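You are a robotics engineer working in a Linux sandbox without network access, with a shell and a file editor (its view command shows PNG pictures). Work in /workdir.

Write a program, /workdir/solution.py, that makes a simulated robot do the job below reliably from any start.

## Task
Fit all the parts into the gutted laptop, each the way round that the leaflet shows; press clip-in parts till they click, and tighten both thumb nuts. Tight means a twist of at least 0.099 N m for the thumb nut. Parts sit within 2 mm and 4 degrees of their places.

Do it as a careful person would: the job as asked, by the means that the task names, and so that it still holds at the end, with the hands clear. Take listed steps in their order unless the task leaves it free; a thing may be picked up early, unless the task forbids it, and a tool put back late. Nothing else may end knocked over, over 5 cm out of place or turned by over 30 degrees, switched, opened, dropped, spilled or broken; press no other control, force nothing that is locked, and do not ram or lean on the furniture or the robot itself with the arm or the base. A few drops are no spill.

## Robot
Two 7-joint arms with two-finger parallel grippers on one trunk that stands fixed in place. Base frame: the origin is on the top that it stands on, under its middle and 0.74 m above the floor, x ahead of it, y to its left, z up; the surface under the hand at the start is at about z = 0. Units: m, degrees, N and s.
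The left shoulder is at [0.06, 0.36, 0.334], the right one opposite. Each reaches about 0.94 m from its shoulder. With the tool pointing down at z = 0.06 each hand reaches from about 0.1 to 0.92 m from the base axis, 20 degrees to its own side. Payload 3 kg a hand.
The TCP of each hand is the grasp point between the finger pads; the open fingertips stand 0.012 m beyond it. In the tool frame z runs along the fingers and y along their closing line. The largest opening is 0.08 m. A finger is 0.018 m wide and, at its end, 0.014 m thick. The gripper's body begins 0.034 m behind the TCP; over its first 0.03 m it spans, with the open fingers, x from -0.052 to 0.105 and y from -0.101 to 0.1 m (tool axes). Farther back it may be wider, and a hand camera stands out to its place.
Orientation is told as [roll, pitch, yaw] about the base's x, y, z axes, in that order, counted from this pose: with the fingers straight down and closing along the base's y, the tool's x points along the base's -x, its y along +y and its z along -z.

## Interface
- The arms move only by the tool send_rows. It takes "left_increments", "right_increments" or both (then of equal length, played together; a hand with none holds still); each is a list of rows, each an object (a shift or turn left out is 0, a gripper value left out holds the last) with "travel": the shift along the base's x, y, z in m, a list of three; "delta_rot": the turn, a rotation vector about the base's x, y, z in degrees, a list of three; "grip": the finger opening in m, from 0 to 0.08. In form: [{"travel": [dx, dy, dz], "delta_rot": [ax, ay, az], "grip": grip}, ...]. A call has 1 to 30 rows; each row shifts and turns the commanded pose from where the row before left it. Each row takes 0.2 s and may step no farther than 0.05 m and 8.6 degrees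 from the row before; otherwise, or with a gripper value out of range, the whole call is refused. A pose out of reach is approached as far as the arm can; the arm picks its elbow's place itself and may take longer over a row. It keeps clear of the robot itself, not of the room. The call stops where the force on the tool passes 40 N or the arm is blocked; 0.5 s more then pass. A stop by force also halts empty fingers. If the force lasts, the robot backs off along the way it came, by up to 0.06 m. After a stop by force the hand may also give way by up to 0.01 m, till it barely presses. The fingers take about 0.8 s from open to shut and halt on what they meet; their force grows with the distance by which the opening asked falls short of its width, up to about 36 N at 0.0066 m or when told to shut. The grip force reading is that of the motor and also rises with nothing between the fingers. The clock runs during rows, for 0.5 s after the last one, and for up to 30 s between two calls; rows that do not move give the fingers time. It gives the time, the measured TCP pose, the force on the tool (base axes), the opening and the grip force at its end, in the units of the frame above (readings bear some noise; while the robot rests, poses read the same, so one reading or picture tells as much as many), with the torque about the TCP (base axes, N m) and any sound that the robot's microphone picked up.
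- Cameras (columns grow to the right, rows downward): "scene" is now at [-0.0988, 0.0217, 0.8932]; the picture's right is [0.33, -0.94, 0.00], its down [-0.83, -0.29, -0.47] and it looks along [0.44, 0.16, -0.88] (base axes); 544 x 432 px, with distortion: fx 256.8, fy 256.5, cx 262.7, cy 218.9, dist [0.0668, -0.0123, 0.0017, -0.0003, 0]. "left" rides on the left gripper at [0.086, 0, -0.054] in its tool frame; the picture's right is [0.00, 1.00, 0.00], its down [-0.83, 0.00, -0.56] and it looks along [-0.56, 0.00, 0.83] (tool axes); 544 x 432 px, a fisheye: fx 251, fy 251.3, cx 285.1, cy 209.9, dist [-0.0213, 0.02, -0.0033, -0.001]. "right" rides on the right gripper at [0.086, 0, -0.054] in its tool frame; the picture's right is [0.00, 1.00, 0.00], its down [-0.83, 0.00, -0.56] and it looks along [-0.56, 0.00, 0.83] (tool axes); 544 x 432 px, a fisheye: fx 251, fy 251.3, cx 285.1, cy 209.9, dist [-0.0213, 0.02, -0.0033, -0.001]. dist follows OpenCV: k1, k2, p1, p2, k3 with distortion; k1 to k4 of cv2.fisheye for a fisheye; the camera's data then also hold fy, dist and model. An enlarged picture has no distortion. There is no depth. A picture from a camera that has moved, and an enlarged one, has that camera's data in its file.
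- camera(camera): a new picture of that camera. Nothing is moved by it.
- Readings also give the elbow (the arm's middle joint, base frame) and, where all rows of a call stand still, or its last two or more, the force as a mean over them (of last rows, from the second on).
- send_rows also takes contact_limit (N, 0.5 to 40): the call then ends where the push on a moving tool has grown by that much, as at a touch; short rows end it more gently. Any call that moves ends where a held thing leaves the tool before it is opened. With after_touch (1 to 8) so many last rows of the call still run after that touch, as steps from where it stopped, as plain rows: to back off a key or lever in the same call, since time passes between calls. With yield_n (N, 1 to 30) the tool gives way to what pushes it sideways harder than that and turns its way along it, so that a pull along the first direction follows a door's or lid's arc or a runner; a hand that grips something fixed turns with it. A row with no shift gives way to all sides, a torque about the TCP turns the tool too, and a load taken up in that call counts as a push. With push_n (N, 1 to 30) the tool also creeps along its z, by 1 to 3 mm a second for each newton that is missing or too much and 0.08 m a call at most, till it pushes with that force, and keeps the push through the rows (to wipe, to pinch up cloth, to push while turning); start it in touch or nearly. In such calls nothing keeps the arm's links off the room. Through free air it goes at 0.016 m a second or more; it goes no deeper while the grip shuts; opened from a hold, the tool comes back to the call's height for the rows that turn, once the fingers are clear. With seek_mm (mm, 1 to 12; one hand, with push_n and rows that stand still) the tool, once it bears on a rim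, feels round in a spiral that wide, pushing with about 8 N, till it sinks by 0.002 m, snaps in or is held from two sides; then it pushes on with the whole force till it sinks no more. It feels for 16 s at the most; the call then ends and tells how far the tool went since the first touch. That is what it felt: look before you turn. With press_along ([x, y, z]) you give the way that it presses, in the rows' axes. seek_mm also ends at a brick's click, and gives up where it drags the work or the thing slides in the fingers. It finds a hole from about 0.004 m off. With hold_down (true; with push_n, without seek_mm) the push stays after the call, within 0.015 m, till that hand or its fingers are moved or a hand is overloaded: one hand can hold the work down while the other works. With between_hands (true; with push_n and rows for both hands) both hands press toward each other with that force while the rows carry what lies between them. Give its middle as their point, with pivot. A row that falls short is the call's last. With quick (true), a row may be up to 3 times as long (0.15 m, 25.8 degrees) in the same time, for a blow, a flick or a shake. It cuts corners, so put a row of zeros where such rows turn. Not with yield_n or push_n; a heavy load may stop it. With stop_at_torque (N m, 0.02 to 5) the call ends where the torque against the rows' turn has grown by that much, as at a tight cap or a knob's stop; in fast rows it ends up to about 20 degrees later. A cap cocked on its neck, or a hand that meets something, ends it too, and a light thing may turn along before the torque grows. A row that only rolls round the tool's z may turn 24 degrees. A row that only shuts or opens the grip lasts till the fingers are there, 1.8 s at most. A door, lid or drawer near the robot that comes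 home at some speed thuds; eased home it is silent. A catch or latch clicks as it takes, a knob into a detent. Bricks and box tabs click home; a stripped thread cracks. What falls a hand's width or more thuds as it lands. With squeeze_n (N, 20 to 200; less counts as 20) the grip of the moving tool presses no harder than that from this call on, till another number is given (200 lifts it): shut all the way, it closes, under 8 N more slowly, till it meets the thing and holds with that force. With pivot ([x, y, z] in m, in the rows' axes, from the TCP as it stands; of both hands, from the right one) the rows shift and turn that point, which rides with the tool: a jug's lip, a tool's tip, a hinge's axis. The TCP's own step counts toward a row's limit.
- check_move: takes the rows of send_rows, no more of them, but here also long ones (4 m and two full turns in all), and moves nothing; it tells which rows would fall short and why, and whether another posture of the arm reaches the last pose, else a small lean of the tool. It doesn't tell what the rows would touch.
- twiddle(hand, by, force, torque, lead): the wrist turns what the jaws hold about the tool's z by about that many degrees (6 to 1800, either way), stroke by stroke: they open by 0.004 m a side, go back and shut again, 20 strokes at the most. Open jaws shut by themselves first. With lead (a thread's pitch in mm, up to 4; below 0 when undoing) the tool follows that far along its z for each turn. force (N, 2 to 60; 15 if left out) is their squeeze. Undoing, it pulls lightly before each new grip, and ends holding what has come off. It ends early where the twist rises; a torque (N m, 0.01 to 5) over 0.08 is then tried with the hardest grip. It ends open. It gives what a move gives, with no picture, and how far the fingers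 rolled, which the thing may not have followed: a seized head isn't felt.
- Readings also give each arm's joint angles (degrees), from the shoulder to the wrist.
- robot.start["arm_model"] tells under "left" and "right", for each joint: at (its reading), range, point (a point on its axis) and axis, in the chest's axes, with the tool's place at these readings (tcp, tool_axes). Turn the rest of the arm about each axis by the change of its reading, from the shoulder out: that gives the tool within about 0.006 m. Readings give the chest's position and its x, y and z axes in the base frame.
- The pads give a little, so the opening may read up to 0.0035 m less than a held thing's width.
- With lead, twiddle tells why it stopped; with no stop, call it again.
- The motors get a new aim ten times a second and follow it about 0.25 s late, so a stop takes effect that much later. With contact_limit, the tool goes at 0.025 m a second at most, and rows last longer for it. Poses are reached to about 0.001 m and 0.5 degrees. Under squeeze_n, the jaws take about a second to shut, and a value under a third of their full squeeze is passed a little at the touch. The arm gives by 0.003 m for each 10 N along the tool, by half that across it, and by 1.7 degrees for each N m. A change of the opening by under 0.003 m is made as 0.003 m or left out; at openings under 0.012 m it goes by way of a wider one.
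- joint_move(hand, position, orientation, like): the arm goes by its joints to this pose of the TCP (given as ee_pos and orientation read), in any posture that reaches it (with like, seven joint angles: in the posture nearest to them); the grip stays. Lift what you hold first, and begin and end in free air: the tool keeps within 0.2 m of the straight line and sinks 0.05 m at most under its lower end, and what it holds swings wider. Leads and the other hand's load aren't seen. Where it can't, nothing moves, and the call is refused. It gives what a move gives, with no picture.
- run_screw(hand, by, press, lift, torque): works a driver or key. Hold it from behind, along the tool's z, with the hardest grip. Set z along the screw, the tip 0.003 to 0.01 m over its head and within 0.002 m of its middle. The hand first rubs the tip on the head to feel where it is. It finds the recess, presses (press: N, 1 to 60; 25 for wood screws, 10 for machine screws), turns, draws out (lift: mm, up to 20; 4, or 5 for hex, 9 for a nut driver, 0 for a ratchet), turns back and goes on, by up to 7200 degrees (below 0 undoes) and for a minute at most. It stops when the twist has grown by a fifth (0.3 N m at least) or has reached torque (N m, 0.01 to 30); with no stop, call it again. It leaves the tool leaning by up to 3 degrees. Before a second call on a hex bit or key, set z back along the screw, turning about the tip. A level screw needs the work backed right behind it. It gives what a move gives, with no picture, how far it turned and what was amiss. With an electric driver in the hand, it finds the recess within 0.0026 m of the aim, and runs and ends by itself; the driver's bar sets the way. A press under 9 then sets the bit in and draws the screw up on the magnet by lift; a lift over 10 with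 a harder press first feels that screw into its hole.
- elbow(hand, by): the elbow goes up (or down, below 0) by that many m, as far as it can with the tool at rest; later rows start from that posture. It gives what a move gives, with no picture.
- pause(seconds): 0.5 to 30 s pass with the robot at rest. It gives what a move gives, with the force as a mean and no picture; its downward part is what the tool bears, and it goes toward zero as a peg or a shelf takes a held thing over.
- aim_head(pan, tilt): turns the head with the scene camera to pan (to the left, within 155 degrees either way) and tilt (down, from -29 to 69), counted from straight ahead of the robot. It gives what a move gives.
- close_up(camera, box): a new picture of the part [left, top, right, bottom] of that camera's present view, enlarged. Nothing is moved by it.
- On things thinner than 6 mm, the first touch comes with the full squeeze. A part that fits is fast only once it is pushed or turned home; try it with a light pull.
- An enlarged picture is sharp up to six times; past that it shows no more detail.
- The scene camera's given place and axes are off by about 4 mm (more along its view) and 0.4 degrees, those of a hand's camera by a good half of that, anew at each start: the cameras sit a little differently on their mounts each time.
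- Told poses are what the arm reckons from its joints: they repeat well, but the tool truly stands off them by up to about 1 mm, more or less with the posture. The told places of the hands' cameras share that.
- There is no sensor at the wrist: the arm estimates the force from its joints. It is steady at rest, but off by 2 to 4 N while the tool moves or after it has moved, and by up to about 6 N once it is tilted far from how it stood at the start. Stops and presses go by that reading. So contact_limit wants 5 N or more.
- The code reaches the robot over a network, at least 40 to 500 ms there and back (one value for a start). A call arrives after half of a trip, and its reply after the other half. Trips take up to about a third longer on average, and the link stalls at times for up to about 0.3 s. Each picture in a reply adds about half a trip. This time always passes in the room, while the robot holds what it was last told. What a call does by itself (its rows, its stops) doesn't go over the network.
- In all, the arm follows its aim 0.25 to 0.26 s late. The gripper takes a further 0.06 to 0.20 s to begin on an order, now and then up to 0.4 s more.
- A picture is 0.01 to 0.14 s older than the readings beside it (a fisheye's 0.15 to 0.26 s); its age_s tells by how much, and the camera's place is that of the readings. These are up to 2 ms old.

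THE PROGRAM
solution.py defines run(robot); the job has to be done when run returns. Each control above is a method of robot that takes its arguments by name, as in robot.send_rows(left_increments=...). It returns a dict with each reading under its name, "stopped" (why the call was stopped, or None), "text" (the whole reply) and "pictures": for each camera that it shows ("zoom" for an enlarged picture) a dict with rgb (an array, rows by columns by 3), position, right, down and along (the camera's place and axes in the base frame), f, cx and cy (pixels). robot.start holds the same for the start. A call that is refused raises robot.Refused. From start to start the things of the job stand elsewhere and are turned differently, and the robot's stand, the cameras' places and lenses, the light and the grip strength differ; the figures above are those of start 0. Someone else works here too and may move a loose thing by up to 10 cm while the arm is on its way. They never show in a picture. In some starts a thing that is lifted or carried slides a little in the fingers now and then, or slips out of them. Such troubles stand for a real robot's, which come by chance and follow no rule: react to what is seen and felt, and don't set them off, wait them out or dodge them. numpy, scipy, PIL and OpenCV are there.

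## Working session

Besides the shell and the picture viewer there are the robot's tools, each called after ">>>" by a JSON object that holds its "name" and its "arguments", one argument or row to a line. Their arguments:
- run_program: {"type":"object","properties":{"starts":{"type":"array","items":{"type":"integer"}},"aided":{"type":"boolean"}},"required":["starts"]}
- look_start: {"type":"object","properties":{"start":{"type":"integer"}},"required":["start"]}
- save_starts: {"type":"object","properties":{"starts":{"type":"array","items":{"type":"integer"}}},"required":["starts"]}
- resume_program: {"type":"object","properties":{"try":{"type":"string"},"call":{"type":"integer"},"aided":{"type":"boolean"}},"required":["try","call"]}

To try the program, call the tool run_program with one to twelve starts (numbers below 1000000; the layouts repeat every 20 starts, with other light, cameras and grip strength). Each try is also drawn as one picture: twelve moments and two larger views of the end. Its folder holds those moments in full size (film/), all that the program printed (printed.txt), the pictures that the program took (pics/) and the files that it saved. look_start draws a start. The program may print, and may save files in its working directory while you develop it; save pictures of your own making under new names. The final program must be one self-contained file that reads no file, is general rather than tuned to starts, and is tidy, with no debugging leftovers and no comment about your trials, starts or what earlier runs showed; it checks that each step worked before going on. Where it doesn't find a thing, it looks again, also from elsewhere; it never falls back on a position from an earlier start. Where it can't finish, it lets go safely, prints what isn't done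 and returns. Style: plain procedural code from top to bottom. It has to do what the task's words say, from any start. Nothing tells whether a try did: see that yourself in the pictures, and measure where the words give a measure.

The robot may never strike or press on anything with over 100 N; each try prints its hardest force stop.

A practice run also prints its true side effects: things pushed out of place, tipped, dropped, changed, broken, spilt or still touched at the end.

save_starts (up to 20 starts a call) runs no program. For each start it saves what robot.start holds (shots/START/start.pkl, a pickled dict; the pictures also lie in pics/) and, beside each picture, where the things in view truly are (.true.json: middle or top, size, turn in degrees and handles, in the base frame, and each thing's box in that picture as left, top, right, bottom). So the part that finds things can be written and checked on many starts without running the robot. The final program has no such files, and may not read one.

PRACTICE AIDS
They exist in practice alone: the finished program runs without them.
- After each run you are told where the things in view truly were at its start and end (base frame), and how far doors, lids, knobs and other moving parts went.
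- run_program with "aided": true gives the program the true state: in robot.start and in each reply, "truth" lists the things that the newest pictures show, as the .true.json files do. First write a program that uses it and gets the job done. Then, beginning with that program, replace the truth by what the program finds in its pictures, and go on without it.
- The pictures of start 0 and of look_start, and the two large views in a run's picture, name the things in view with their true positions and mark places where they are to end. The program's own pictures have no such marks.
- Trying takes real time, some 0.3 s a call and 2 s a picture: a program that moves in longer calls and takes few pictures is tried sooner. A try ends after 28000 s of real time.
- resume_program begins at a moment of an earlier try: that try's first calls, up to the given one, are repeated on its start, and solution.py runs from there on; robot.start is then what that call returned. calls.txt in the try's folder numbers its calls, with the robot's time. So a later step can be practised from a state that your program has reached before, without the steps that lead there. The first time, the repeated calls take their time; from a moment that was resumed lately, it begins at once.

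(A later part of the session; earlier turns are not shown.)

>>> {"name": "run_program", "arguments": {
  "starts": [100,101,102,103,104,105,106,107,108,109,110,111]
}}

```text
start 100: the program ran to its end; ended at 2485 s after 1684 calls; force stops 0; side effects: none; picture: runs/067_start100/film.png
truly, at the start (base frame, m): gutted laptop middle [0.338, 0.308, 0.009], turned -85.0 degrees; main board middle [0.189, 0.72, 0.018], turned 116.0 degrees; heat sink middle [0.376, 0.605, 0.009], turned -77.0 degrees; cooling fan middle [0.371, 0.789, 0.005], turned -166.0 degrees; port board middle [0.431, -0.2, 0.005], turned 54.0 degrees; laptop speaker middle [0.427, -0.115, 0.005], turned -104.0 degrees; laptop speaker middle [0.459, -0.012, 0.005], turned -17.0 degrees; processor middle [0.27, -0.03, 0.015], turned -93.0 degrees; ram module middle [0.267, 0.044, 0.016], turned -93.0 degrees; ram module middle [0.329, 0.041, 0.016], turned -93.0 degrees; solid state stick middle [0.327, -0.057, 0.016], turned -93.0 degrees; wifi card middle [0.267, -0.09, 0.016], turned -93.0 degrees; coin cell middle [0.319, -0.129, 0.016], turned -93.0 degrees; thumb nut middle [0.185, -0.056, 0.005], turned -23.0 degrees; charging jack middle [0.451, 0.104, 0.006], turned 8.0 degrees; hinge cover middle [0.127, 0.151, 0.005], turned -150.0 degrees
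truly, at the end (base frame, m): gutted laptop middle [0.338, 0.308, 0.009], turned -86.0 degrees; main board middle [0.374, 0.279, 0.022], turned -85.0 degrees; heat sink middle [0.388, 0.399, 0.019], turned -85.0 degrees; cooling fan middle [0.382, 0.434, 0.015], turned -86.0 degrees; port board middle [0.321, 0.444, 0.017], turned -85.0 degrees; laptop speaker middle [0.256, 0.45, 0.015], turned 94.0 degrees; laptop speaker middle [0.279, 0.155, 0.015], turned -85.0 degrees; processor middle [0.384, 0.348, 0.019], turned -85.0 degrees; ram module middle [0.353, 0.239, 0.02], turned -85.0 degrees; ram module middle [0.403, 0.243, 0.02], turned -85.0 degrees; solid state stick middle [0.329, 0.332, 0.02], turned -85.0 degrees; wifi card middle [0.409, 0.192, 0.02], turned -85.0 degrees; coin cell middle [0.359, 0.188, 0.02], turned -95.0 degrees; thumb nut middle [0.354, 0.346, 0.028], turned -31.0 degrees; charging jack middle [0.422, 0.156, 0.016], turned -86.0 degrees; hinge cover middle [0.447, 0.259, 0.015], turned 94.0 degrees
Trouble: the coin cell has slid too far in the fingers.
Trouble: the charging jack does not go into its place.

start 101: the program ran to its end; ended at 2899 s after 1585 calls; force stops 0; side effects: none; picture: runs/067_start101/film.png
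truly, at the start (base frame, m): gutted laptop middle [0.296, 0.153, 0.009], turned -93.0 degrees; main board middle [0.177, 0.535, 0.018], turned -169.0 degrees; heat sink middle [0.379, 0.459, 0.009], turned -79.0 degrees; port board middle [0.524, -0.017, 0.005], turned 170.0 degrees; laptop speaker middle [0.555, -0.175, 0.005], turned -68.0 degrees; laptop speaker middle [0.359, -0.115, 0.005], turned 141.0 degrees; processor middle [0.145, -0.186, 0.015], turned -66.0 degrees; ram module middle [0.11, -0.121, 0.016], turned -66.0 degrees; ram module middle [0.167, -0.096, 0.016], turned -66.0 degrees; solid state stick middle [0.208, -0.185, 0.016], turned -66.0 degrees; wifi card middle [0.169, -0.241, 0.016], turned -66.0 degrees; coin cell middle [0.233, -0.252, 0.016], turned -66.0 degrees; thumb nut middle [0.384, -0.172, 0.005], turned 27.0 degrees; thumb nut middle [0.446, -0.064, 0.005], turned -48.0 degrees; hinge cover middle [0.443, -0.186, 0.005], turned 112.0 degrees; hinge cover middle [0.581, -0.075, 0.005], turned 92.0 degrees
truly, at the end (base frame, m): gutted laptop middle [0.296, 0.154, 0.009], turned -93.0 degrees; main board middle [0.328, 0.121, 0.022], turned -93.0 degrees; heat sink middle [0.358, 0.238, 0.019], turned -93.0 degrees; cooling fan middle [0.358, 0.274, 0.015], turned -93.0 degrees; port board middle [0.299, 0.292, 0.017], turned -93.0 degrees; laptop speaker middle [0.217, 0.011, 0.015], turned -93.0 degrees; laptop speaker middle [0.235, 0.306, 0.015], turned -94.0 degrees; ram module middle [0.352, 0.081, 0.02], turned -93.0 degrees; ram module middle [0.302, 0.084, 0.02], turned -93.0 degrees; solid state stick middle [0.291, 0.179, 0.02], turned -93.0 degrees; wifi card middle [0.351, 0.03, 0.02], turned -94.0 degrees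; coin cell middle [0.301, 0.033, 0.02], turned -70.0 degrees; thumb nut middle [0.318, 0.189, 0.028], turned 96.0 degrees; thumb nut middle [0.378, 0.186, 0.028], turned 24.0 degrees; hinge cover middle [0.404, 0.205, 0.015], turned 87.0 degrees; hinge cover middle [0.398, 0.091, 0.015], turned -94.0 degrees
Trouble: the left arm was stopped: stopped (left hand): the held thing left the tool; the commanded pose is now the measured one.
Trouble: the hinge cover is not where it was.

start 102: the program ran to its end; ended at 3154 s after 1663 calls; force stops 0; side effects: none; picture: runs/067_start102/film.png
truly, at the start (base frame, m): gutted laptop middle [0.315, 0.211, 0.009], turned -88.0 degrees; main board middle [0.353, 0.708, 0.017], turned 1.0 degrees; heat sink middle [0.417, 0.508, 0.009], turned -125.0 degrees; port board middle [0.65, -0.04, 0.005], turned 178.0 degrees; laptop speaker middle [0.658, -0.126, 0.005], turned 117.0 degrees; laptop speaker middle [0.503, 0.012, 0.005], turned 105.0 degrees; processor middle [0.247, -0.118, 0.015], turned -91.0 degrees; ram module middle [0.243, -0.044, 0.016], turned -91.0 degrees; ram module middle [0.305, -0.046, 0.016], turned -91.0 degrees; solid state stick middle [0.305, -0.144, 0.016], turned -91.0 degrees; wifi card middle [0.246, -0.178, 0.016], turned -91.0 degrees; coin cell middle [0.299, -0.216, 0.016], turned -91.0 degrees; thumb nut middle [0.132, 0.273, 0.005], turned -169.0 degrees; thumb nut middle [0.513, 0.163, 0.005], turned -116.0 degrees; charging jack middle [0.18, -0.006, 0.006], turned 133.0 degrees; hinge cover middle [0.407, -0.112, 0.005], turned 74.0 degrees
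truly, at the end (base frame, m): gutted laptop middle [0.353, 0.214, 0.009], turned -89.0 degrees; main board middle [0.387, 0.182, 0.022], turned -89.0 degrees; heat sink middle [0.409, 0.3, 0.019], turned -89.0 degrees; cooling fan middle [0.404, 0.337, 0.015], turned -89.0 degrees; port board middle [0.344, 0.351, 0.017], turned -88.0 degrees; laptop speaker middle [0.284, 0.065, 0.015], turned -89.0 degrees; laptop speaker middle [0.28, 0.36, 0.015], turned 91.0 degrees; ram module middle [0.363, 0.144, 0.02], turned -89.0 degrees; ram module middle [0.413, 0.145, 0.02], turned -89.0 degrees; solid state stick middle [0.346, 0.237, 0.02], turned -89.0 degrees; wifi card middle [0.416, 0.094, 0.02], turned -89.0 degrees; coin cell middle [0.366, 0.093, 0.02], turned -90.0 degrees; thumb nut middle [0.372, 0.25, 0.028], turned 18.0 degrees; charging jack middle [0.427, 0.057, 0.016], turned -89.0 degrees; hinge cover middle [0.457, 0.272, 0.015], turned 91.0 degrees; hinge cover middle [0.458, 0.158, 0.015], turned 91.0 degrees

start 103: the program ran to its end; ended at 3507 s after 2123 calls; force stops 1, the hardest at 40 N; side effects: none; picture: runs/067_start103/film.png
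truly, at the start (base frame, m): gutted laptop middle [0.313, 0.307, 0.009], turned -84.0 degrees; main board middle [0.37, 0.798, 0.015], turned -62.0 degrees; heat sink middle [0.399, 0.591, 0.009], turned -76.0 degrees; cooling fan middle [0.395, 0.715, 0.005], turned -86.0 degrees; port board middle [0.19, -0.179, 0.005], turned -180.0 degrees; laptop speaker middle [0.672, 0.173, 0.005], turned 44.0 degrees; laptop speaker middle [0.474, -0.061, 0.005], turned -111.0 degrees; processor middle [0.252, -0.027, 0.015], turned -89.0 degrees; ram module middle [0.244, 0.047, 0.016], turned -89.0 degrees; ram module middle [0.306, 0.048, 0.016], turned -89.0 degrees; solid state stick middle [0.31, -0.05, 0.016], turned -89.0 degrees; wifi card middle [0.253, -0.087, 0.016], turned -89.0 degrees; coin cell middle [0.307, -0.122, 0.016], turned -89.0 degrees; thumb nut middle [0.564, 0.029, 0.005], turned 115.0 degrees; thumb nut middle [0.391, -0.169, 0.005], turned 146.0 degrees; charging jack middle [0.525, 0.044, 0.006], turned -143.0 degrees
truly, at the end (base frame, m): gutted laptop middle [0.348, 0.31, 0.009], turned -86.0 degrees; main board middle [0.383, 0.281, 0.022], turned -86.0 degrees; heat sink middle [0.399, 0.4, 0.019], turned -86.0 degrees; cooling fan middle [0.393, 0.437, 0.015], turned -86.0 degrees; port board middle [0.332, 0.447, 0.017], turned -85.0 degrees; laptop speaker middle [0.672, 0.173, 0.005], turned 44.0 degrees; laptop speaker middle [0.474, -0.061, 0.005], turned -111.0 degrees; ram module middle [0.362, 0.242, 0.02], turned -86.0 degrees; ram module middle [0.412, 0.245, 0.02], turned -86.0 degrees; solid state stick middle [0.34, 0.334, 0.02], turned -86.0 degrees; wifi card middle [0.417, 0.194, 0.02], turned -86.0 degrees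; thumb nut middle [0.365, 0.348, 0.028], turned -168.0 degrees; charging jack middle [0.43, 0.158, 0.016], turned -86.0 degrees; hinge cover middle [0.456, 0.261, 0.015], turned 94.0 degrees; hinge cover middle [0.448, 0.374, 0.015], turned 94.0 degrees; slim hard disk middle [0.284, 0.221, 0.014], turned -86.0 degrees
Trouble: the port board is not where it was.
Trouble: the thumb nut is not where it was.
Trouble: the battery does not lie right in its place.
Looking all over the table for the battery.
Looking all over the table for the battery.
Trouble: the battery is nowhere to be seen.
Looking all over the table for the battery.
Looking all over the table for the battery.
Trouble: the battery is nowhere to be seen.
Looking all over the table for the battery.
Looking all over the table for the battery.
Trouble: the battery is nowhere to be seen.
Looking all over the table for the battery.
Looking all over the table for the battery.
Trouble: the battery is nowhere to be seen.
Looking all over the table for the battery.
Looking all over the table for the battery.
Trouble: the battery is nowhere to be seen.
Looking all over the table for the battery.
Looking all over the table for the battery.
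Trouble: the battery is nowhere to be seen.
Looking all over the table for the battery.
Looking all over the table for the battery.
Trouble: the battery is nowhere to be seen.
Looking all over the table for the battery.
Looking all over the table for the battery.
Trouble: the battery is nowhere to be seen.
Looking all over the table for the battery.
Looking all over the table for the battery.
Trouble: the battery is nowhere to be seen.
Not done: the battery.
Not done: the speaker.
Not done: the speaker.

start 104: the program ran to its end; ended at 2468 s after 1559 calls; force stops 0; side effects: none; picture: runs/067_start104/film.png
truly, at the start (base frame, m): gutted laptop middle [0.311, 0.165, 0.009], turned -94.0 degrees; main board middle [0.307, 0.627, 0.014], turned -21.0 degrees; heat sink middle [0.41, 0.435, 0.009], turned -90.0 degrees; cooling fan middle [0.569, 0.655, 0.005], turned 179.0 degrees; port board middle [0.564, 0.02, 0.005], turned 19.0 degrees; laptop speaker middle [0.573, -0.117, 0.005], turned -97.0 degrees; laptop speaker middle [0.385, -0.123, 0.005], turned -72.0 degrees; processor middle [0.234, -0.148, 0.015], turned -94.0 degrees; ram module middle [0.233, -0.074, 0.016], turned -94.0 degrees; ram module middle [0.294, -0.078, 0.016], turned -94.0 degrees; solid state stick middle [0.29, -0.176, 0.016], turned -94.0 degrees; wifi card middle [0.23, -0.208, 0.016], turned -94.0 degrees; coin cell middle [0.282, -0.248, 0.016], turned -94.0 degrees; thumb nut middle [0.348, -0.046, 0.005], turned -68.0 degrees; thumb nut middle [0.155, -0.176, 0.005], turned 170.0 degrees; charging jack middle [0.651, -0.182, 0.006], turned 57.0 degrees
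truly, at the end (base frame, m): gutted laptop middle [0.309, 0.166, 0.009], turned -94.0 degrees; main board middle [0.341, 0.132, 0.022], turned -94.0 degrees; heat sink middle [0.372, 0.249, 0.019], turned -93.0 degrees; cooling fan middle [0.37, 0.285, 0.015], turned -94.0 degrees; port board middle [0.312, 0.303, 0.017], turned -94.0 degrees; laptop speaker middle [0.229, 0.022, 0.015], turned -94.0 degrees; laptop speaker middle [0.249, 0.318, 0.015], turned -94.0 degrees; ram module middle [0.315, 0.096, 0.02], turned -94.0 degrees; ram module middle [0.365, 0.092, 0.02], turned -94.0 degrees; solid state stick middle [0.305, 0.19, 0.02], turned -93.0 degrees; wifi card middle [0.363, 0.041, 0.02], turned -94.0 degrees; coin cell middle [0.314, 0.045, 0.02], turned -97.0 degrees; thumb nut middle [0.391, 0.197, 0.028], turned -86.0 degrees; charging jack middle [0.371, 0.004, 0.016], turned -93.0 degrees; hinge cover middle [0.417, 0.216, 0.015], turned 87.0 degrees; hinge cover middle [0.41, 0.102, 0.015], turned -94.0 degrees

start 105: the program ran to its end; ended at 2787 s after 1575 calls; force stops 0; side effects: none; picture: runs/067_start105/film.png
truly, at the start (base frame, m): gutted laptop middle [0.359, 0.304, 0.009], turned -89.0 degrees; main board middle [0.268, 0.786, 0.009], turned -8.0 degrees; heat sink middle [0.411, 0.62, 0.009], turned -107.0 degrees; cooling fan middle [0.449, 0.771, 0.005], turned 24.0 degrees; port board middle [0.503, -0.081, 0.005], turned 82.0 degrees; laptop speaker middle [0.569, 0.282, 0.005], turned -108.0 degrees; laptop speaker middle [0.459, -0.183, 0.005], turned 147.0 degrees; processor middle [0.251, -0.015, 0.015], turned -93.0 degrees; ram module middle [0.25, 0.06, 0.016], turned -93.0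 degrees; ram module middle [0.312, 0.056, 0.016], turned -93.0 degrees; solid state stick middle [0.308, -0.042, 0.016], turned -93.0 degrees; wifi card middle [0.248, -0.074, 0.016], turned -93.0 degrees; coin cell middle [0.299, -0.114, 0.016], turned -93.0 degrees; charging jack middle [0.273, -0.175, 0.006], turned 55.0 degrees; hinge cover middle [0.089, 0.133, 0.005], turned -48.0 degrees; hinge cover middle [0.41, 0.049, 0.005], turned -158.0 degrees
truly, at the end (base frame, m): gutted laptop middle [0.359, 0.305, 0.009], turned -89.0 degrees; main board middle [0.394, 0.273, 0.022], turned -89.0 degrees; heat sink middle [0.416, 0.392, 0.019], turned -89.0 degrees; cooling fan middle [0.411, 0.428, 0.015], turned -89.0 degrees; port board middle [0.351, 0.442, 0.017], turned -89.0 degrees; laptop speaker middle [0.286, 0.451, 0.015], turned -89.0 degrees; laptop speaker middle [0.29, 0.155, 0.015], turned 91.0 degrees; ram module middle [0.37, 0.235, 0.02], turned -89.0 degrees; ram module middle [0.42, 0.236, 0.02], turned -89.0 degrees; solid state stick middle [0.353, 0.329, 0.02], turned -89.0 degrees; wifi card middle [0.423, 0.185, 0.02], turned -89.0 degrees; hinge cover middle [0.465, 0.249, 0.015], turned -89.0 degrees; hinge cover middle [0.463, 0.363, 0.015], turned -89.0 degrees; slim hard disk middle [0.29, 0.219, 0.014], turned -89.0 degrees; flat battery pack middle [0.288, 0.348, 0.015], turned -89.0 degrees

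start 106: the program ran to its end; ended at 2678 s after 1622 calls; force stops 0; side effects: none; picture: runs/067_start106/film.png
truly, at the start (base frame, m): gutted laptop middle [0.331, 0.196, 0.009], turned -90.0 degrees; main board middle [0.375, 0.692, 0.015], turned 93.0 degrees; heat sink middle [0.413, 0.459, 0.009], turned -99.0 degrees; cooling fan middle [0.401, 0.6, 0.005], turned -94.0 degrees; port board middle [0.532, -0.238, 0.005], turned -174.0 degrees; laptop speaker middle [0.42, -0.232, 0.005], turned -46.0 degrees; laptop speaker middle [0.646, -0.005, 0.005], turned 156.0 degrees; processor middle [0.266, -0.12, 0.015], turned -94.0 degrees; ram module middle [0.265, -0.046, 0.016], turned -94.0 degrees; ram module middle [0.327, -0.05, 0.016], turned -94.0 degrees; solid state stick middle [0.322, -0.148, 0.016], turned -94.0 degrees; wifi card middle [0.262, -0.18, 0.016], turned -94.0 degrees; coin cell middle [0.313, -0.22, 0.016], turned -94.0 degrees; thumb nut middle [0.574, 0.012, 0.005], turned -36.0 degrees; thumb nut middle [0.051, -0.222, 0.005], turned 71.0 degrees; charging jack middle [0.643, -0.085, 0.006], turned -124.0 degrees
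truly, at the end (base frame, m): gutted laptop middle [0.33, 0.196, 0.009], turned -90.0 degrees; main board middle [0.364, 0.164, 0.022], turned -90.0 degrees; heat sink middle [0.387, 0.284, 0.019], turned -89.0 degrees; cooling fan middle [0.383, 0.319, 0.015], turned -90.0 degrees; port board middle [0.323, 0.333, 0.017], turned -90.0 degrees; laptop speaker middle [0.259, 0.343, 0.015], turned 90.0 degrees; laptop speaker middle [0.261, 0.047, 0.015], turned -90.0 degrees; processor middle [0.38, 0.233, 0.019], turned -90.0 degrees; ram module middle [0.341, 0.126, 0.02], turned -90.0 degrees; ram module middle [0.391, 0.127, 0.02], turned -90.0 degrees; solid state stick middle [0.324, 0.22, 0.02], turned -90.0 degrees; wifi card middle [0.393, 0.076, 0.02], turned -90.0 degrees; coin cell middle [0.343, 0.075, 0.02], turned -109.0 degrees; thumb nut middle [0.35, 0.232, 0.028], turned 37.0 degrees; charging jack middle [0.403, 0.038, 0.016], turned -90.0 degrees; hinge cover middle [0.435, 0.14, 0.015], turned 90.0 degrees

start 107: the program ran to its end; ended at 2931 s after 1497 calls; force stops 2, the hardest at 40 N; side effects: none; picture: runs/067_start107/film.png
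truly, at the start (base frame, m): gutted laptop middle [0.331, 0.413, 0.009], turned -91.0 degrees; main board middle [0.082, 0.645, 0.009], turned -97.0 degrees; heat sink middle [0.432, 0.68, 0.009], turned -84.0 degrees; cooling fan middle [0.445, 0.82, 0.005], turned 88.0 degrees; port board middle [0.339, -0.066, 0.005], turned -7.0 degrees; laptop speaker middle [0.44, 0.046, 0.005], turned -145.0 degrees; laptop speaker middle [0.095, 0.031, 0.005], turned -57.0 degrees; processor middle [0.249, 0.088, 0.015], turned -90.0 degrees; ram module middle [0.243, 0.162, 0.016], turned -90.0 degrees; ram module middle [0.305, 0.162, 0.016], turned -90.0 degrees; solid state stick middle [0.307, 0.064, 0.016], turned -90.0 degrees; wifi card middle [0.249, 0.028, 0.016], turned -90.0 degrees; coin cell middle [0.303, -0.008, 0.016], turned -90.0 degrees; thumb nut middle [0.128, 0.215, 0.005], turned -151.0 degrees; thumb nut middle [0.606, -0.012, 0.005], turned -149.0 degrees; charging jack middle [0.184, 0.059, 0.006], turned 53.0 degrees
truly, at the end (base frame, m): gutted laptop middle [0.331, 0.413, 0.009], turned -91.0 degrees; main board middle [0.365, 0.381, 0.022], turned -90.0 degrees; heat sink middle [0.389, 0.5, 0.019], turned -90.0 degrees; cooling fan middle [0.386, 0.535, 0.015], turned -91.0 degrees; port board middle [0.326, 0.55, 0.017], turned -91.0 degrees; laptop speaker middle [0.44, 0.046, 0.005], turned -145.0 degrees; laptop speaker middle [0.095, 0.031, 0.005], turned -57.0 degrees; processor middle [0.381, 0.449, 0.019], turned -90.0 degrees; ram module middle [0.34, 0.343, 0.02], turned -90.0 degrees; ram module middle [0.39, 0.343, 0.02], turned -90.0 degrees; solid state stick middle [0.325, 0.437, 0.02], turned -91.0 degrees; wifi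 card middle [0.392, 0.292, 0.02], turned -91.0 degrees; coin cell middle [0.342, 0.292, 0.02], turned -89.0 degrees; thumb nut middle [0.411, 0.449, 0.028], turned -74.0 degrees; thumb nut middle [0.351, 0.449, 0.028], turned -164.0 degrees; charging jack middle [0.184, 0.059, 0.006], turned 53.0 degrees
Trouble: the port board has slid too far in the fingers.
Trouble: the left arm was stopped: stopped (left hand): the held thing left the tool; the commanded pose is now the measured one.
Looking all over the table for the hinge cover.
Trouble: the hinge cover is not where it was.
Trouble: the hinge cover is not where it was.
Looking all over the table for the hinge cover.
Trouble: the hinge cover is not where it was.
Trouble: the hinge cover is not where it was.
Trouble: the hinge cover is not where it was.
Trouble: the fingers did not close on the hinge cover.
Trouble: the hinge cover is not where it was.
Trouble: the hinge cover is not where it was.
Looking all over the table for the hinge cover.
Trouble: the fingers did not close on the hinge cover.
Looking all over the table for the hinge cover.
Trouble: the fingers did not close on the hinge cover.
Not done: the hinge cover.
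Not done: the charging jack.
Not done: the hard disk.
Not done: the battery.
Not done: the speaker.
Not done: the speaker.

start 108: the program ran to its end; ended at 2491 s after 1572 calls; force stops 0; side effects: none; picture: runs/067_start108/film.png
truly, at the start (base frame, m): gutted laptop middle [0.295, 0.211, 0.009], turned -89.0 degrees; main board middle [0.306, 0.665, 0.016], turned -155.0 degrees; heat sink middle [0.372, 0.48, 0.009], turned -80.0 degrees; cooling fan middle [0.363, 0.619, 0.005], turned -75.0 degrees; port board middle [0.448, -0.158, 0.005], turned 58.0 degrees; laptop speaker middle [0.474, -0.062, 0.005], turned 118.0 degrees; laptop speaker middle [0.111, 0.123, 0.005], turned 19.0 degrees; processor middle [0.207, -0.132, 0.015], turned -91.0 degrees; ram module middle [0.202, -0.058, 0.016], turned -91.0 degrees; ram module middle [0.264, -0.059, 0.016], turned -91.0 degrees; solid state stick middle [0.265, -0.157, 0.016], turned -91.0 degrees; wifi card middle [0.207, -0.192, 0.016], turned -91.0 degrees; coin cell middle [0.26, -0.229, 0.016], turned -91.0 degrees; thumb nut middle [0.559, 0.042, 0.005], turned 111.0 degrees; charging jack middle [0.397, -0.039, 0.006], turned -176.0 degrees; hinge cover middle [0.355, 0.007, 0.005], turned 179.0 degrees
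truly, at the end (base frame, m): gutted laptop middle [0.336, 0.213, 0.009], turned -91.0 degrees; main board middle [0.37, 0.18, 0.022], turned -90.0 degrees; heat sink middle [0.394, 0.298, 0.019], turned -90.0 degrees; cooling fan middle [0.391, 0.335, 0.015], turned -91.0 degrees; port board middle [0.331, 0.35, 0.017], turned -89.0 degrees; laptop speaker middle [0.265, 0.065, 0.015], turned 90.0 degrees; laptop speaker middle [0.267, 0.361, 0.015], turned 89.0 degrees; ram module middle [0.345, 0.143, 0.02], turned -91.0 degrees; ram module middle [0.395, 0.142, 0.02], turned -91.0 degrees; solid state stick middle [0.33, 0.237, 0.02], turned -91.0 degrees; wifi card middle [0.397, 0.091, 0.02], turned -91.0 degrees; thumb nut middle [0.356, 0.249, 0.028], turned -149.0 degrees; charging jack middle [0.406, 0.054, 0.016], turned -91.0 degrees; hinge cover middle [0.44, 0.154, 0.015], turned -91.0 degrees; hinge cover middle [0.442, 0.268, 0.015], turned 89.0 degrees; slim hard disk middle [0.265, 0.128, 0.014], turned -91.0 degrees
Trouble: the hinge cover is not where it was.

start 109: the program ran to its end; ended at 1290 s after 868 calls; force stops 0; side effects: none; picture: runs/067_start109/film.png
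truly, at the start (base frame, m): gutted laptop middle [0.318, 0.51, 0.009], turned -89.0 degrees; main board middle [0.148, 0.834, 0.016], turned -16.0 degrees; heat sink middle [0.411, 0.814, 0.009], turned -100.0 degrees; cooling fan middle [0.228, 0.99, 0.005], turned -127.0 degrees; port board middle [0.524, 0.022, 0.005], turned -128.0 degrees; laptop speaker middle [0.489, 0.323, 0.005], turned -77.0 degrees; laptop speaker middle [0.367, -0.025, 0.005], turned 92.0 degrees; processor middle [0.228, 0.169, 0.015], turned -95.0 degrees; ram module middle [0.229, 0.243, 0.016], turned -95.0 degrees; ram module middle [0.291, 0.238, 0.016], turned -95.0 degrees; solid state stick middle [0.284, 0.14, 0.016], turned -95.0 degrees; wifi card middle [0.223, 0.109, 0.016], turned -95.0 degrees; coin cell middle [0.274, 0.069, 0.016], turned -95.0 degrees; thumb nut middle [0.083, 0.496, 0.005], turned 141.0 degrees; thumb nut middle [0.443, 0.152, 0.005], turned 83.0 degrees; charging jack middle [0.439, 0.212, 0.006], turned -140.0 degrees
truly, at the end (base frame, m): gutted laptop middle [0.315, 0.505, 0.009], turned -90.0 degrees; main board middle [0.349, 0.473, 0.022], turned -90.0 degrees; heat sink middle [0.411, 0.814, 0.009], turned -100.0 degrees; cooling fan middle [0.228, 0.99, 0.005], turned -127.0 degrees; port board middle [0.524, 0.022, 0.005], turned -128.0 degrees; laptop speaker middle [0.489, 0.323, 0.005], turned -77.0 degrees; laptop speaker middle [0.367, -0.025, 0.005], turned 92.0 degrees; processor middle [0.364, 0.541, 0.019], turned -90.0 degrees; ram module middle [0.325, 0.435, 0.02], turned -90.0 degrees; ram module middle [0.375, 0.435, 0.02], turned -90.0 degrees; solid state stick middle [0.308, 0.529, 0.02], turned -90.0 degrees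; wifi card middle [0.377, 0.384, 0.02], turned -90.0 degrees; coin cell middle [0.348, 0.396, 0.024], turned 120.0 degrees; thumb nut middle [0.083, 0.496, 0.005], turned 141.0 degrees; thumb nut middle [0.443, 0.152, 0.005], turned 83.0 degrees; charging jack middle [0.439, 0.212, 0.006], turned -140.0 degrees
Trouble: the right hand has no clear way to its aim.
Trouble: the right hand has no clear way to its aim.
Trouble: the right hand has no clear way to its aim.
Trouble: the coin cell has slid too far in the fingers.
Trouble: the coin cell does not lie right in its place.
Trouble: the laptop is not where it was.
Trouble: the fingers met something on their way to the coin cell.
Trouble: the fingers met something on their way to the coin cell.
Trouble: the fingers did not close on the coin cell.
Trouble: the fingers met something on their way to the coin cell.
Trouble: the fingers met something on their way to the coin cell.
Trouble: the fingers did not close on the coin cell.
Trouble: the coin cell is not where it was.
Not done: the coin cell.
Not done: the cooling fan.
Not done: the port board.
Not done: the heat sink.
Not done: the thumb nut.
Not done: the thumb nut.
Not done: the hinge cover.
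Not done: the hinge cover.
Not done: the charging jack.
Not done: the hard disk.
Not done: the battery.
Not done: the speaker.
Not done: the speaker.

start 110: the program ran to its end; ended at 3145 s after 1687 calls; force stops 0; side effects: none; picture: runs/067_start110/film.png
truly, at the start (base frame, m): gutted laptop middle [0.289, 0.047, 0.009], turned -90.0 degrees; main board middle [0.291, 0.545, 0.016], turned -40.0 degrees; heat sink middle [0.351, 0.315, 0.009], turned -81.0 degrees; port board middle [0.453, -0.299, 0.005], turned 17.0 degrees; laptop speaker middle [0.353, -0.449, 0.005], turned -113.0 degrees; laptop speaker middle [0.45, -0.199, 0.005], turned 46.0 degrees; processor middle [0.204, -0.274, 0.015], turned -88.0 degrees; ram module middle [0.195, -0.2, 0.016], turned -88.0 degrees; ram module middle [0.257, -0.198, 0.016], turned -88.0 degrees; solid state stick middle [0.263, -0.295, 0.016], turned -88.0 degrees; wifi card middle [0.207, -0.334, 0.016], turned -88.0 degrees; coin cell middle [0.262, -0.368, 0.016], turned -88.0 degrees; thumb nut middle [0.133, -0.016, 0.005], turned 42.0 degrees; thumb nut middle [0.101, 0.027, 0.005], turned 97.0 degrees; charging jack middle [0.134, -0.081, 0.006], turned -49.0 degrees; hinge cover middle [0.074, -0.219, 0.005], turned -47.0 degrees
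truly, at the end (base frame, m): gutted laptop middle [0.289, 0.047, 0.009], turned -90.0 degrees; main board middle [0.323, 0.016, 0.022], turned -90.0 degrees; heat sink middle [0.346, 0.135, 0.019], turned -90.0 degrees; cooling fan middle [0.342, 0.17, 0.015], turned -90.0 degrees; port board middle [0.282, 0.185, 0.017], turned -90.0 degrees; laptop speaker middle [0.218, 0.195, 0.015], turned -90.0 degrees; laptop speaker middle [0.219, -0.101, 0.015], turned 90.0 degrees; ram module middle [0.299, -0.022, 0.02], turned -90.0 degrees; ram module middle [0.349, -0.022, 0.02], turned -90.0 degrees; solid state stick middle [0.283, 0.072, 0.02], turned -90.0 degrees; wifi card middle [0.352, -0.073, 0.02], turned -90.0 degrees; hinge cover middle [0.393, 0.105, 0.015], turned -89.0 degrees; hinge cover middle [0.394, -0.009, 0.015], turned -90.0 degrees; slim hard disk middle [0.219, -0.038, 0.014], turned -90.0 degrees; flat battery pack middle [0.218, 0.091, 0.015], turned -90.0 degrees

start 111: the program ran to its end; ended at 3045 s after 1825 calls; force stops 0; side effects: none; picture: runs/067_start111/film.png
truly, at the start (base frame, m): gutted laptop middle [0.335, 0.31, 0.009], turned -90.0 degrees; main board middle [0.202, 0.652, 0.018], turned 3.0 degrees; heat sink middle [0.423, 0.573, 0.009], turned -83.0 degrees; cooling fan middle [0.449, 0.794, 0.005], turned 94.0 degrees; port board middle [0.096, 0.172, 0.005], turned -97.0 degrees; laptop speaker middle [0.593, -0.04, 0.005], turned 76.0 degrees; laptop speaker middle [0.385, -0.147, 0.005], turned 75.0 degrees; processor middle [0.247, -0.039, 0.015], turned -87.0 degrees; ram module middle [0.237, 0.034, 0.016], turned -87.0 degrees; ram module middle [0.299, 0.038, 0.016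], turned -87.0 degrees; solid state stick middle [0.307, -0.06, 0.016], turned -87.0 degrees; wifi card middle [0.251, -0.099, 0.016], turned -87.0 degrees; coin cell middle [0.307, -0.132, 0.016], turned -87.0 degrees; thumb nut middle [0.159, 0.049, 0.005], turned -178.0 degrees; thumb nut middle [0.19, 0.289, 0.005], turned 145.0 degrees; charging jack middle [0.45, 0.04, 0.006], turned 113.0 degrees
truly, at the end (base frame, m): gutted laptop middle [0.336, 0.31, 0.009], turned -90.0 degrees; main board middle [0.37, 0.279, 0.022], turned -90.0 degrees; heat sink middle [0.393, 0.397, 0.019], turned -90.0 degrees; cooling fan middle [0.389, 0.434, 0.015], turned -90.0 degrees; port board middle [0.329, 0.447, 0.017], turned -90.0 degrees; laptop speaker middle [0.593, -0.04, 0.005], turned 76.0 degrees; laptop speaker middle [0.385, -0.147, 0.005], turned 75.0 degrees; processor middle [0.386, 0.347, 0.019], turned -90.0 degrees; ram module middle [0.346, 0.241, 0.02], turned -90.0 degrees; ram module middle [0.396, 0.241, 0.02], turned -90.0 degrees; solid state stick middle [0.33, 0.335, 0.02], turned -90.0 degrees; wifi card middle [0.398, 0.19, 0.02], turned -90.0 degrees; coin cell middle [0.348, 0.19, 0.02], turned -86.0 degrees; thumb nut middle [0.356, 0.347, 0.028], turned 165.0 degrees; thumb nut middle [0.416, 0.347, 0.028], turned -139.0 degrees; charging jack middle [0.408, 0.155, 0.018], turned 94.0 degrees
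Trouble: the charging jack does not lie right in its place.
Looking all over the table for the charging jack.
Trouble: the charging jack is not where it was.
Looking all over the table for the charging jack.
Trouble: the charging jack is not where it was.
Looking all over the table for the charging jack.
Trouble: the charging jack is not where it was.
Looking all over the table for the charging jack.
Trouble: the charging jack is not where it was.
Looking all over the table for the charging jack.
Trouble: the charging jack has slid too far in the fingers.
Trouble: the charging jack has slid too far in the fingers.
Looking all over the table for the charging jack.
Trouble: the charging jack is not where it was.
Looking all over the table for the charging jack.
Looking all over the table for the charging jack.
Trouble: the charging jack is nowhere to be seen.
Looking all over the table for the charging jack.
Looking all over the table for the charging jack.
Trouble: the charging jack is nowhere to be seen.
Not done: the charging jack.
Not done: the hard disk.
Not done: the battery.
Not done: the speaker.
Not done: the speaker.
```

```bash
cd /workdir; ls runs/067_start103 runs/067_start103/pics | head -30; ls runs/067_start103/pics | wc -l; head -5 runs/067_start103/calls.txt; cat dev/wrap.py; cat st.sh; cat whole.py
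```

```text
runs/067_start103:
calls.txt
film
film.png
pics
printed.txt
solution.py

runs/067_start103/pics:
000_left.json
000_left.png
000_right.json
000_right.png
000_scene.json
000_scene.png
002_scene.json
002_scene.png
004_scene.json
004_scene.png
006_scene.json
006_scene.png
014_zoom.json
014_zoom.png
018_zoom.json
018_zoom.png
021_zoom.json
021_zoom.png
026_zoom.json
026_zoom.png
031_zoom.json
978
1 1.5 s aim_head
2 1.7 s camera
3 4.0 s aim_head
4 4.2 s camera
5 6.0 s aim_head
import sys,time,pickle,traceback
sys.path.insert(0,'/workdir/dev')
import numpy as np, cv2
import main as m
np.set_printoptions(suppress=True,linewidth=200,legacy='1.25')
LOG=open('log.txt','w',buffering=1); T0=time.time(); N=dict(pic=0,call=0)
def log(*a): print('%4d %5.0f'%(N['call'],time.time()-T0),*a,file=LOG)
def ps(p):
    e=m.Rotation.from_matrix(p[:3,:3]).as_euler('xyz',degrees=True); return '(%.2f %.2f %.2f | %.2f %.2f %.2f)'%(*(p[:3,3]*1e3),*e)
class Proxy:
    def __init__(s,r): s._r=r; s.start=r.start; s.Refused=r.Refused
    def __getattr__(s,name):
        f=getattr(s._r,name)
        def call(**k):
            N['call']+=1
            try: r=f(**k)
            except s.Refused as e: log(name,'REFUSED',e); N['call']-=1; raise
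            if name in('camera','close_up','aim_head','check_move'): return r
            h=k.get('hand') or ('left' if 'left_increments' in k else 'right')
            opt={a:b for a,b in k.items() if 'increments' not in a and a not in('hand','position','orientation','like')}
            dq=np.abs(np.array(k['like'])-r[h+'_joint angles']).max().round() if 'like' in k else ''
            extra=[l for l in r['text'].split('\n') if not l.startswith(('left_','right_','time_s','chest','head pan','stopped in')) and 'joints allow' not in l]
            rows=k.get(h+'_increments')
            if rows: dq=np.round(np.sum([x.get('travel',[0,0,0]) for x in rows],0)*1e3,1).tolist(),np.round(np.sum([x.get('delta_rot',[0,0,0]) for x in rows],0),1).tolist()
            log(name[:4],h[0],opt or '',dq,'t',r['time_s'],'(%.1f %.1f %.1f)'%tuple(np.array(r[h+'_ee_pos'])*1e3),r[h+'_orientation'],'F',r[h+'_contact_force'],'gap',r[h+'_finger_gap'],'gf',r[h+'_gripper_force'],'STOP %s'%r['stopped'] if r['stopped'] else '',' / '.join(extra)[:400])
            return r
        return call
def pack(v):
    d={k:x for k,x in v.items() if k not in('rgb','hidden','maps')}
    d['jpg']=cv2.imencode('.jpg',np.clip(v['rgb'][...,::-1]*0.85,0,255).astype(np.uint8),[1,96,cv2.IMWRITE_JPEG_SAMPLING_FACTOR,cv2.IMWRITE_JPEG_SAMPLING_FACTOR_444])[1]; d['hid']=cv2.imencode('.png',v['hidden'])[1]; return d
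_pic=m.picture_of
def pic(robot,hand,point,reach):
    v=_pic(robot,hand,point,reach); v['n']=N['pic']; N['pic']+=1; v['hand']=hand; v['tool']=m.tool_pose(hand)
    pickle.dump(pack(v),open('v_%03d.pkl'%v['n'],'wb')); log('picture',v['n'],hand,np.round(point,3),reach); return v
m.picture_of=pic
def save(tag):
    room={k:v for k,v in m.room.items() if k!='views'}; room['seen']=m.seen; room['step']=m.step
    pickle.dump((room,m.arms,{k:v for k,v in m.now.items() if k!='pictures'},dict(m.laptop,model=m.MODELS['laptop']),N['call']),open('ck_%s.pkl'%tag,'wb')); log('CHECKPOINT',tag,'call',N['call'])
def load(path,robot):
    from state import restore
    N['call']=restore(path); m.now.update(robot.start)
    for h in m.HANDS: m.arms[h]['parked']=m.arms[h]['parked'] and abs(m.posture(h)-m.REST).max()<20
def trace(name,show):
    f=getattr(m,name)
    def g(*a,**k):
        t=time.time()
        try: r=f(*a,**k)
        except m.Trouble as e: log('<'+name,'TROUBLE',e); raise
        log('<'+name,'%.1fs'%(time.time()-t),show(a,r)); return r
    setattr(m,name,g)
def trace2(name,show):
    f=getattr(m,name)
    def g(*a,**k):
        t=time.time(); r=f(*a,**k)
        if sys._getframe(1).f_code.co_name!='clear_place': log('<'+name,'%.1fs'%(time.time()-t),show(a,r))
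        return r
    setattr(m,name,g)
def sd(c): 
    s=np.sqrt(np.diag(c)); return '±(%.2f %.2f %.2f | %.2f %.2f %.2f)'%(*(s[:3]*1e3),*np.degrees(s[3:]))
_fit=m.fit
def fit(model,guess,spread,view,reach):
    r=_fit(model,guess,spread,view,reach)
    if sys._getframe(1).f_code.co_name not in('outline_fit','calibrate'):
        log('   fit',sys._getframe(1).f_code.co_name,'v',view.get('n'),ps(r[0]),'d',ps(m.inv(guess)@r[0]),sd(r[1]),'share %.2f'%r[2])
    return r
m.fit=fit
trace('locate',lambda a,r:(a[1],ps(r[0])))
trace('calibrate',lambda a,r:(a[1],ps(m.arms[a[1]]['mount']),ps(m.laptop['pose'])))
trace2('best_plan',lambda a,r:(round(r[0],1),r[1],round(m.heading(r[2])),ps(r[3]['tool']),r[3].get('exact'),round(r[3]['opening']*1e3)) if r[1] else None)
trace('clear_place',lambda a,r:r is not None and ps(r))
trace('pick',lambda a,r:ps(m.arms[a[1]]['load']['pose']@a[4]['tool']))
trace('set_in',lambda a,r:round(r*1e3,1))
trace('press',lambda a,r:r)
trace('push',lambda a,r:round(r*1e3,1))
trace('come_down',lambda a,r:(r[0],ps(r[1])))
trace('draw_out',lambda a,r:'')
trace('slide_laptop',lambda a,r:np.round(m.laptop['slid'],3))
trace('find_laptop',lambda a,r:ps(m.laptop['pose']))
trace('tighten_again',lambda a,r:r)
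trace('lay_down',lambda a,r:'')
trace('screw_down',lambda a,r:r)
trace('find_leaflet',lambda a,r:ps(m.room['leaflet']))
trace('inspect',lambda a,r:r is not None and ps(m.inv(a[3])@r))
trace('fit_part',lambda a,r:a[1])
_pick=m.pick
def pick(*a):
    _pick(*a); save('picked%d'%len(m.laptop['fitted']))
m.pick=pick
def steps(robot,a=None,b=19,go_on=True):
    a=len(m.laptop['fitted']) if a is None else a
    for n,(kind,seat) in list(enumerate(m.seats()))[a:b]:
        log('STEP',n,kind)
        ok=m.do_step(robot,kind,seat)
        if not ok:
            log('FAILED',n,kind); print('FAILED',n,kind)
            if not go_on or n==0: break
            try: m.recover(robot)
            except m.Trouble as e: print(e)
            m.laptop['fitted'].append(('none',np.eye(4)))
        save('done%d'%n)
    for h in m.HANDS: m.persist(robot,2,m.park,h)
def whole(robot,b=19):
    robot=Proxy(robot); ok=m.get_ready(robot); save('ready')
    if ok: steps(robot,0,b)
    return robot
SAID=[]
def _print(*a):
    t=' '.join(map(str,a)); log('SAY',t); SAID.append((len(m.laptop['fitted']),t))
m.print=_print
def report():
    import collections
    c=collections.Counter((n,t.replace('Trouble: ','').replace('the ','')[:60]) for n,t in SAID)
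    print('; '.join('%d %s%s'%(n,t,' x%d'%k if k>1 else '') for (n,t),k in list(c.items())[:12]))
_whole=whole
def whole(robot,b=19):
    try: _whole(robot,b)
    finally: report()
trace('cramped_grip',lambda a,r:r and (r[0],ps(r[1]['tool']),[np.round(j).astype(int).tolist() for j in r[1]['way']]))
trace('rake_plan',lambda a,r:(r[0],ps(r[2]['tool']),ps(r[3]),np.round(r[4],3)))
trace('rake_out',lambda a,r:'')
def resume(robot,run,tag):
    robot=Proxy(robot); load('/workdir/runs/%s/ck_%s.pkl'%(run,tag),robot); return robot
# st.sh run_start step [pattern]: the log of one step
d=/workdir/runs/$1; awk -v s="$2" '$3=="STEP"{on=($4==s)} on' $d/log.txt | grep -E "${3:- <|heard|STOP|REFUSED|STEP|FAILED|picture}" | sed 's/np.float64//g; s/-0\.0\b/0/g; s/\b0\.0\b/0/g; s/(\[0, 0, 0\], \[0, 0, 0\])//; s/, \[0, 0, 0\])/)/; s/ t [0-9.]* / /; s/  */ /g; s/^ *\([0-9]*\) [0-9]* /\1 /; s/ [0-9.]*s / /' | sed "s/stops so far.*//" | cut -c1-${W:-200}
import sys; sys.path.insert(0,'/workdir/dev')
from wrap import *
def run(robot): whole(robot)
```

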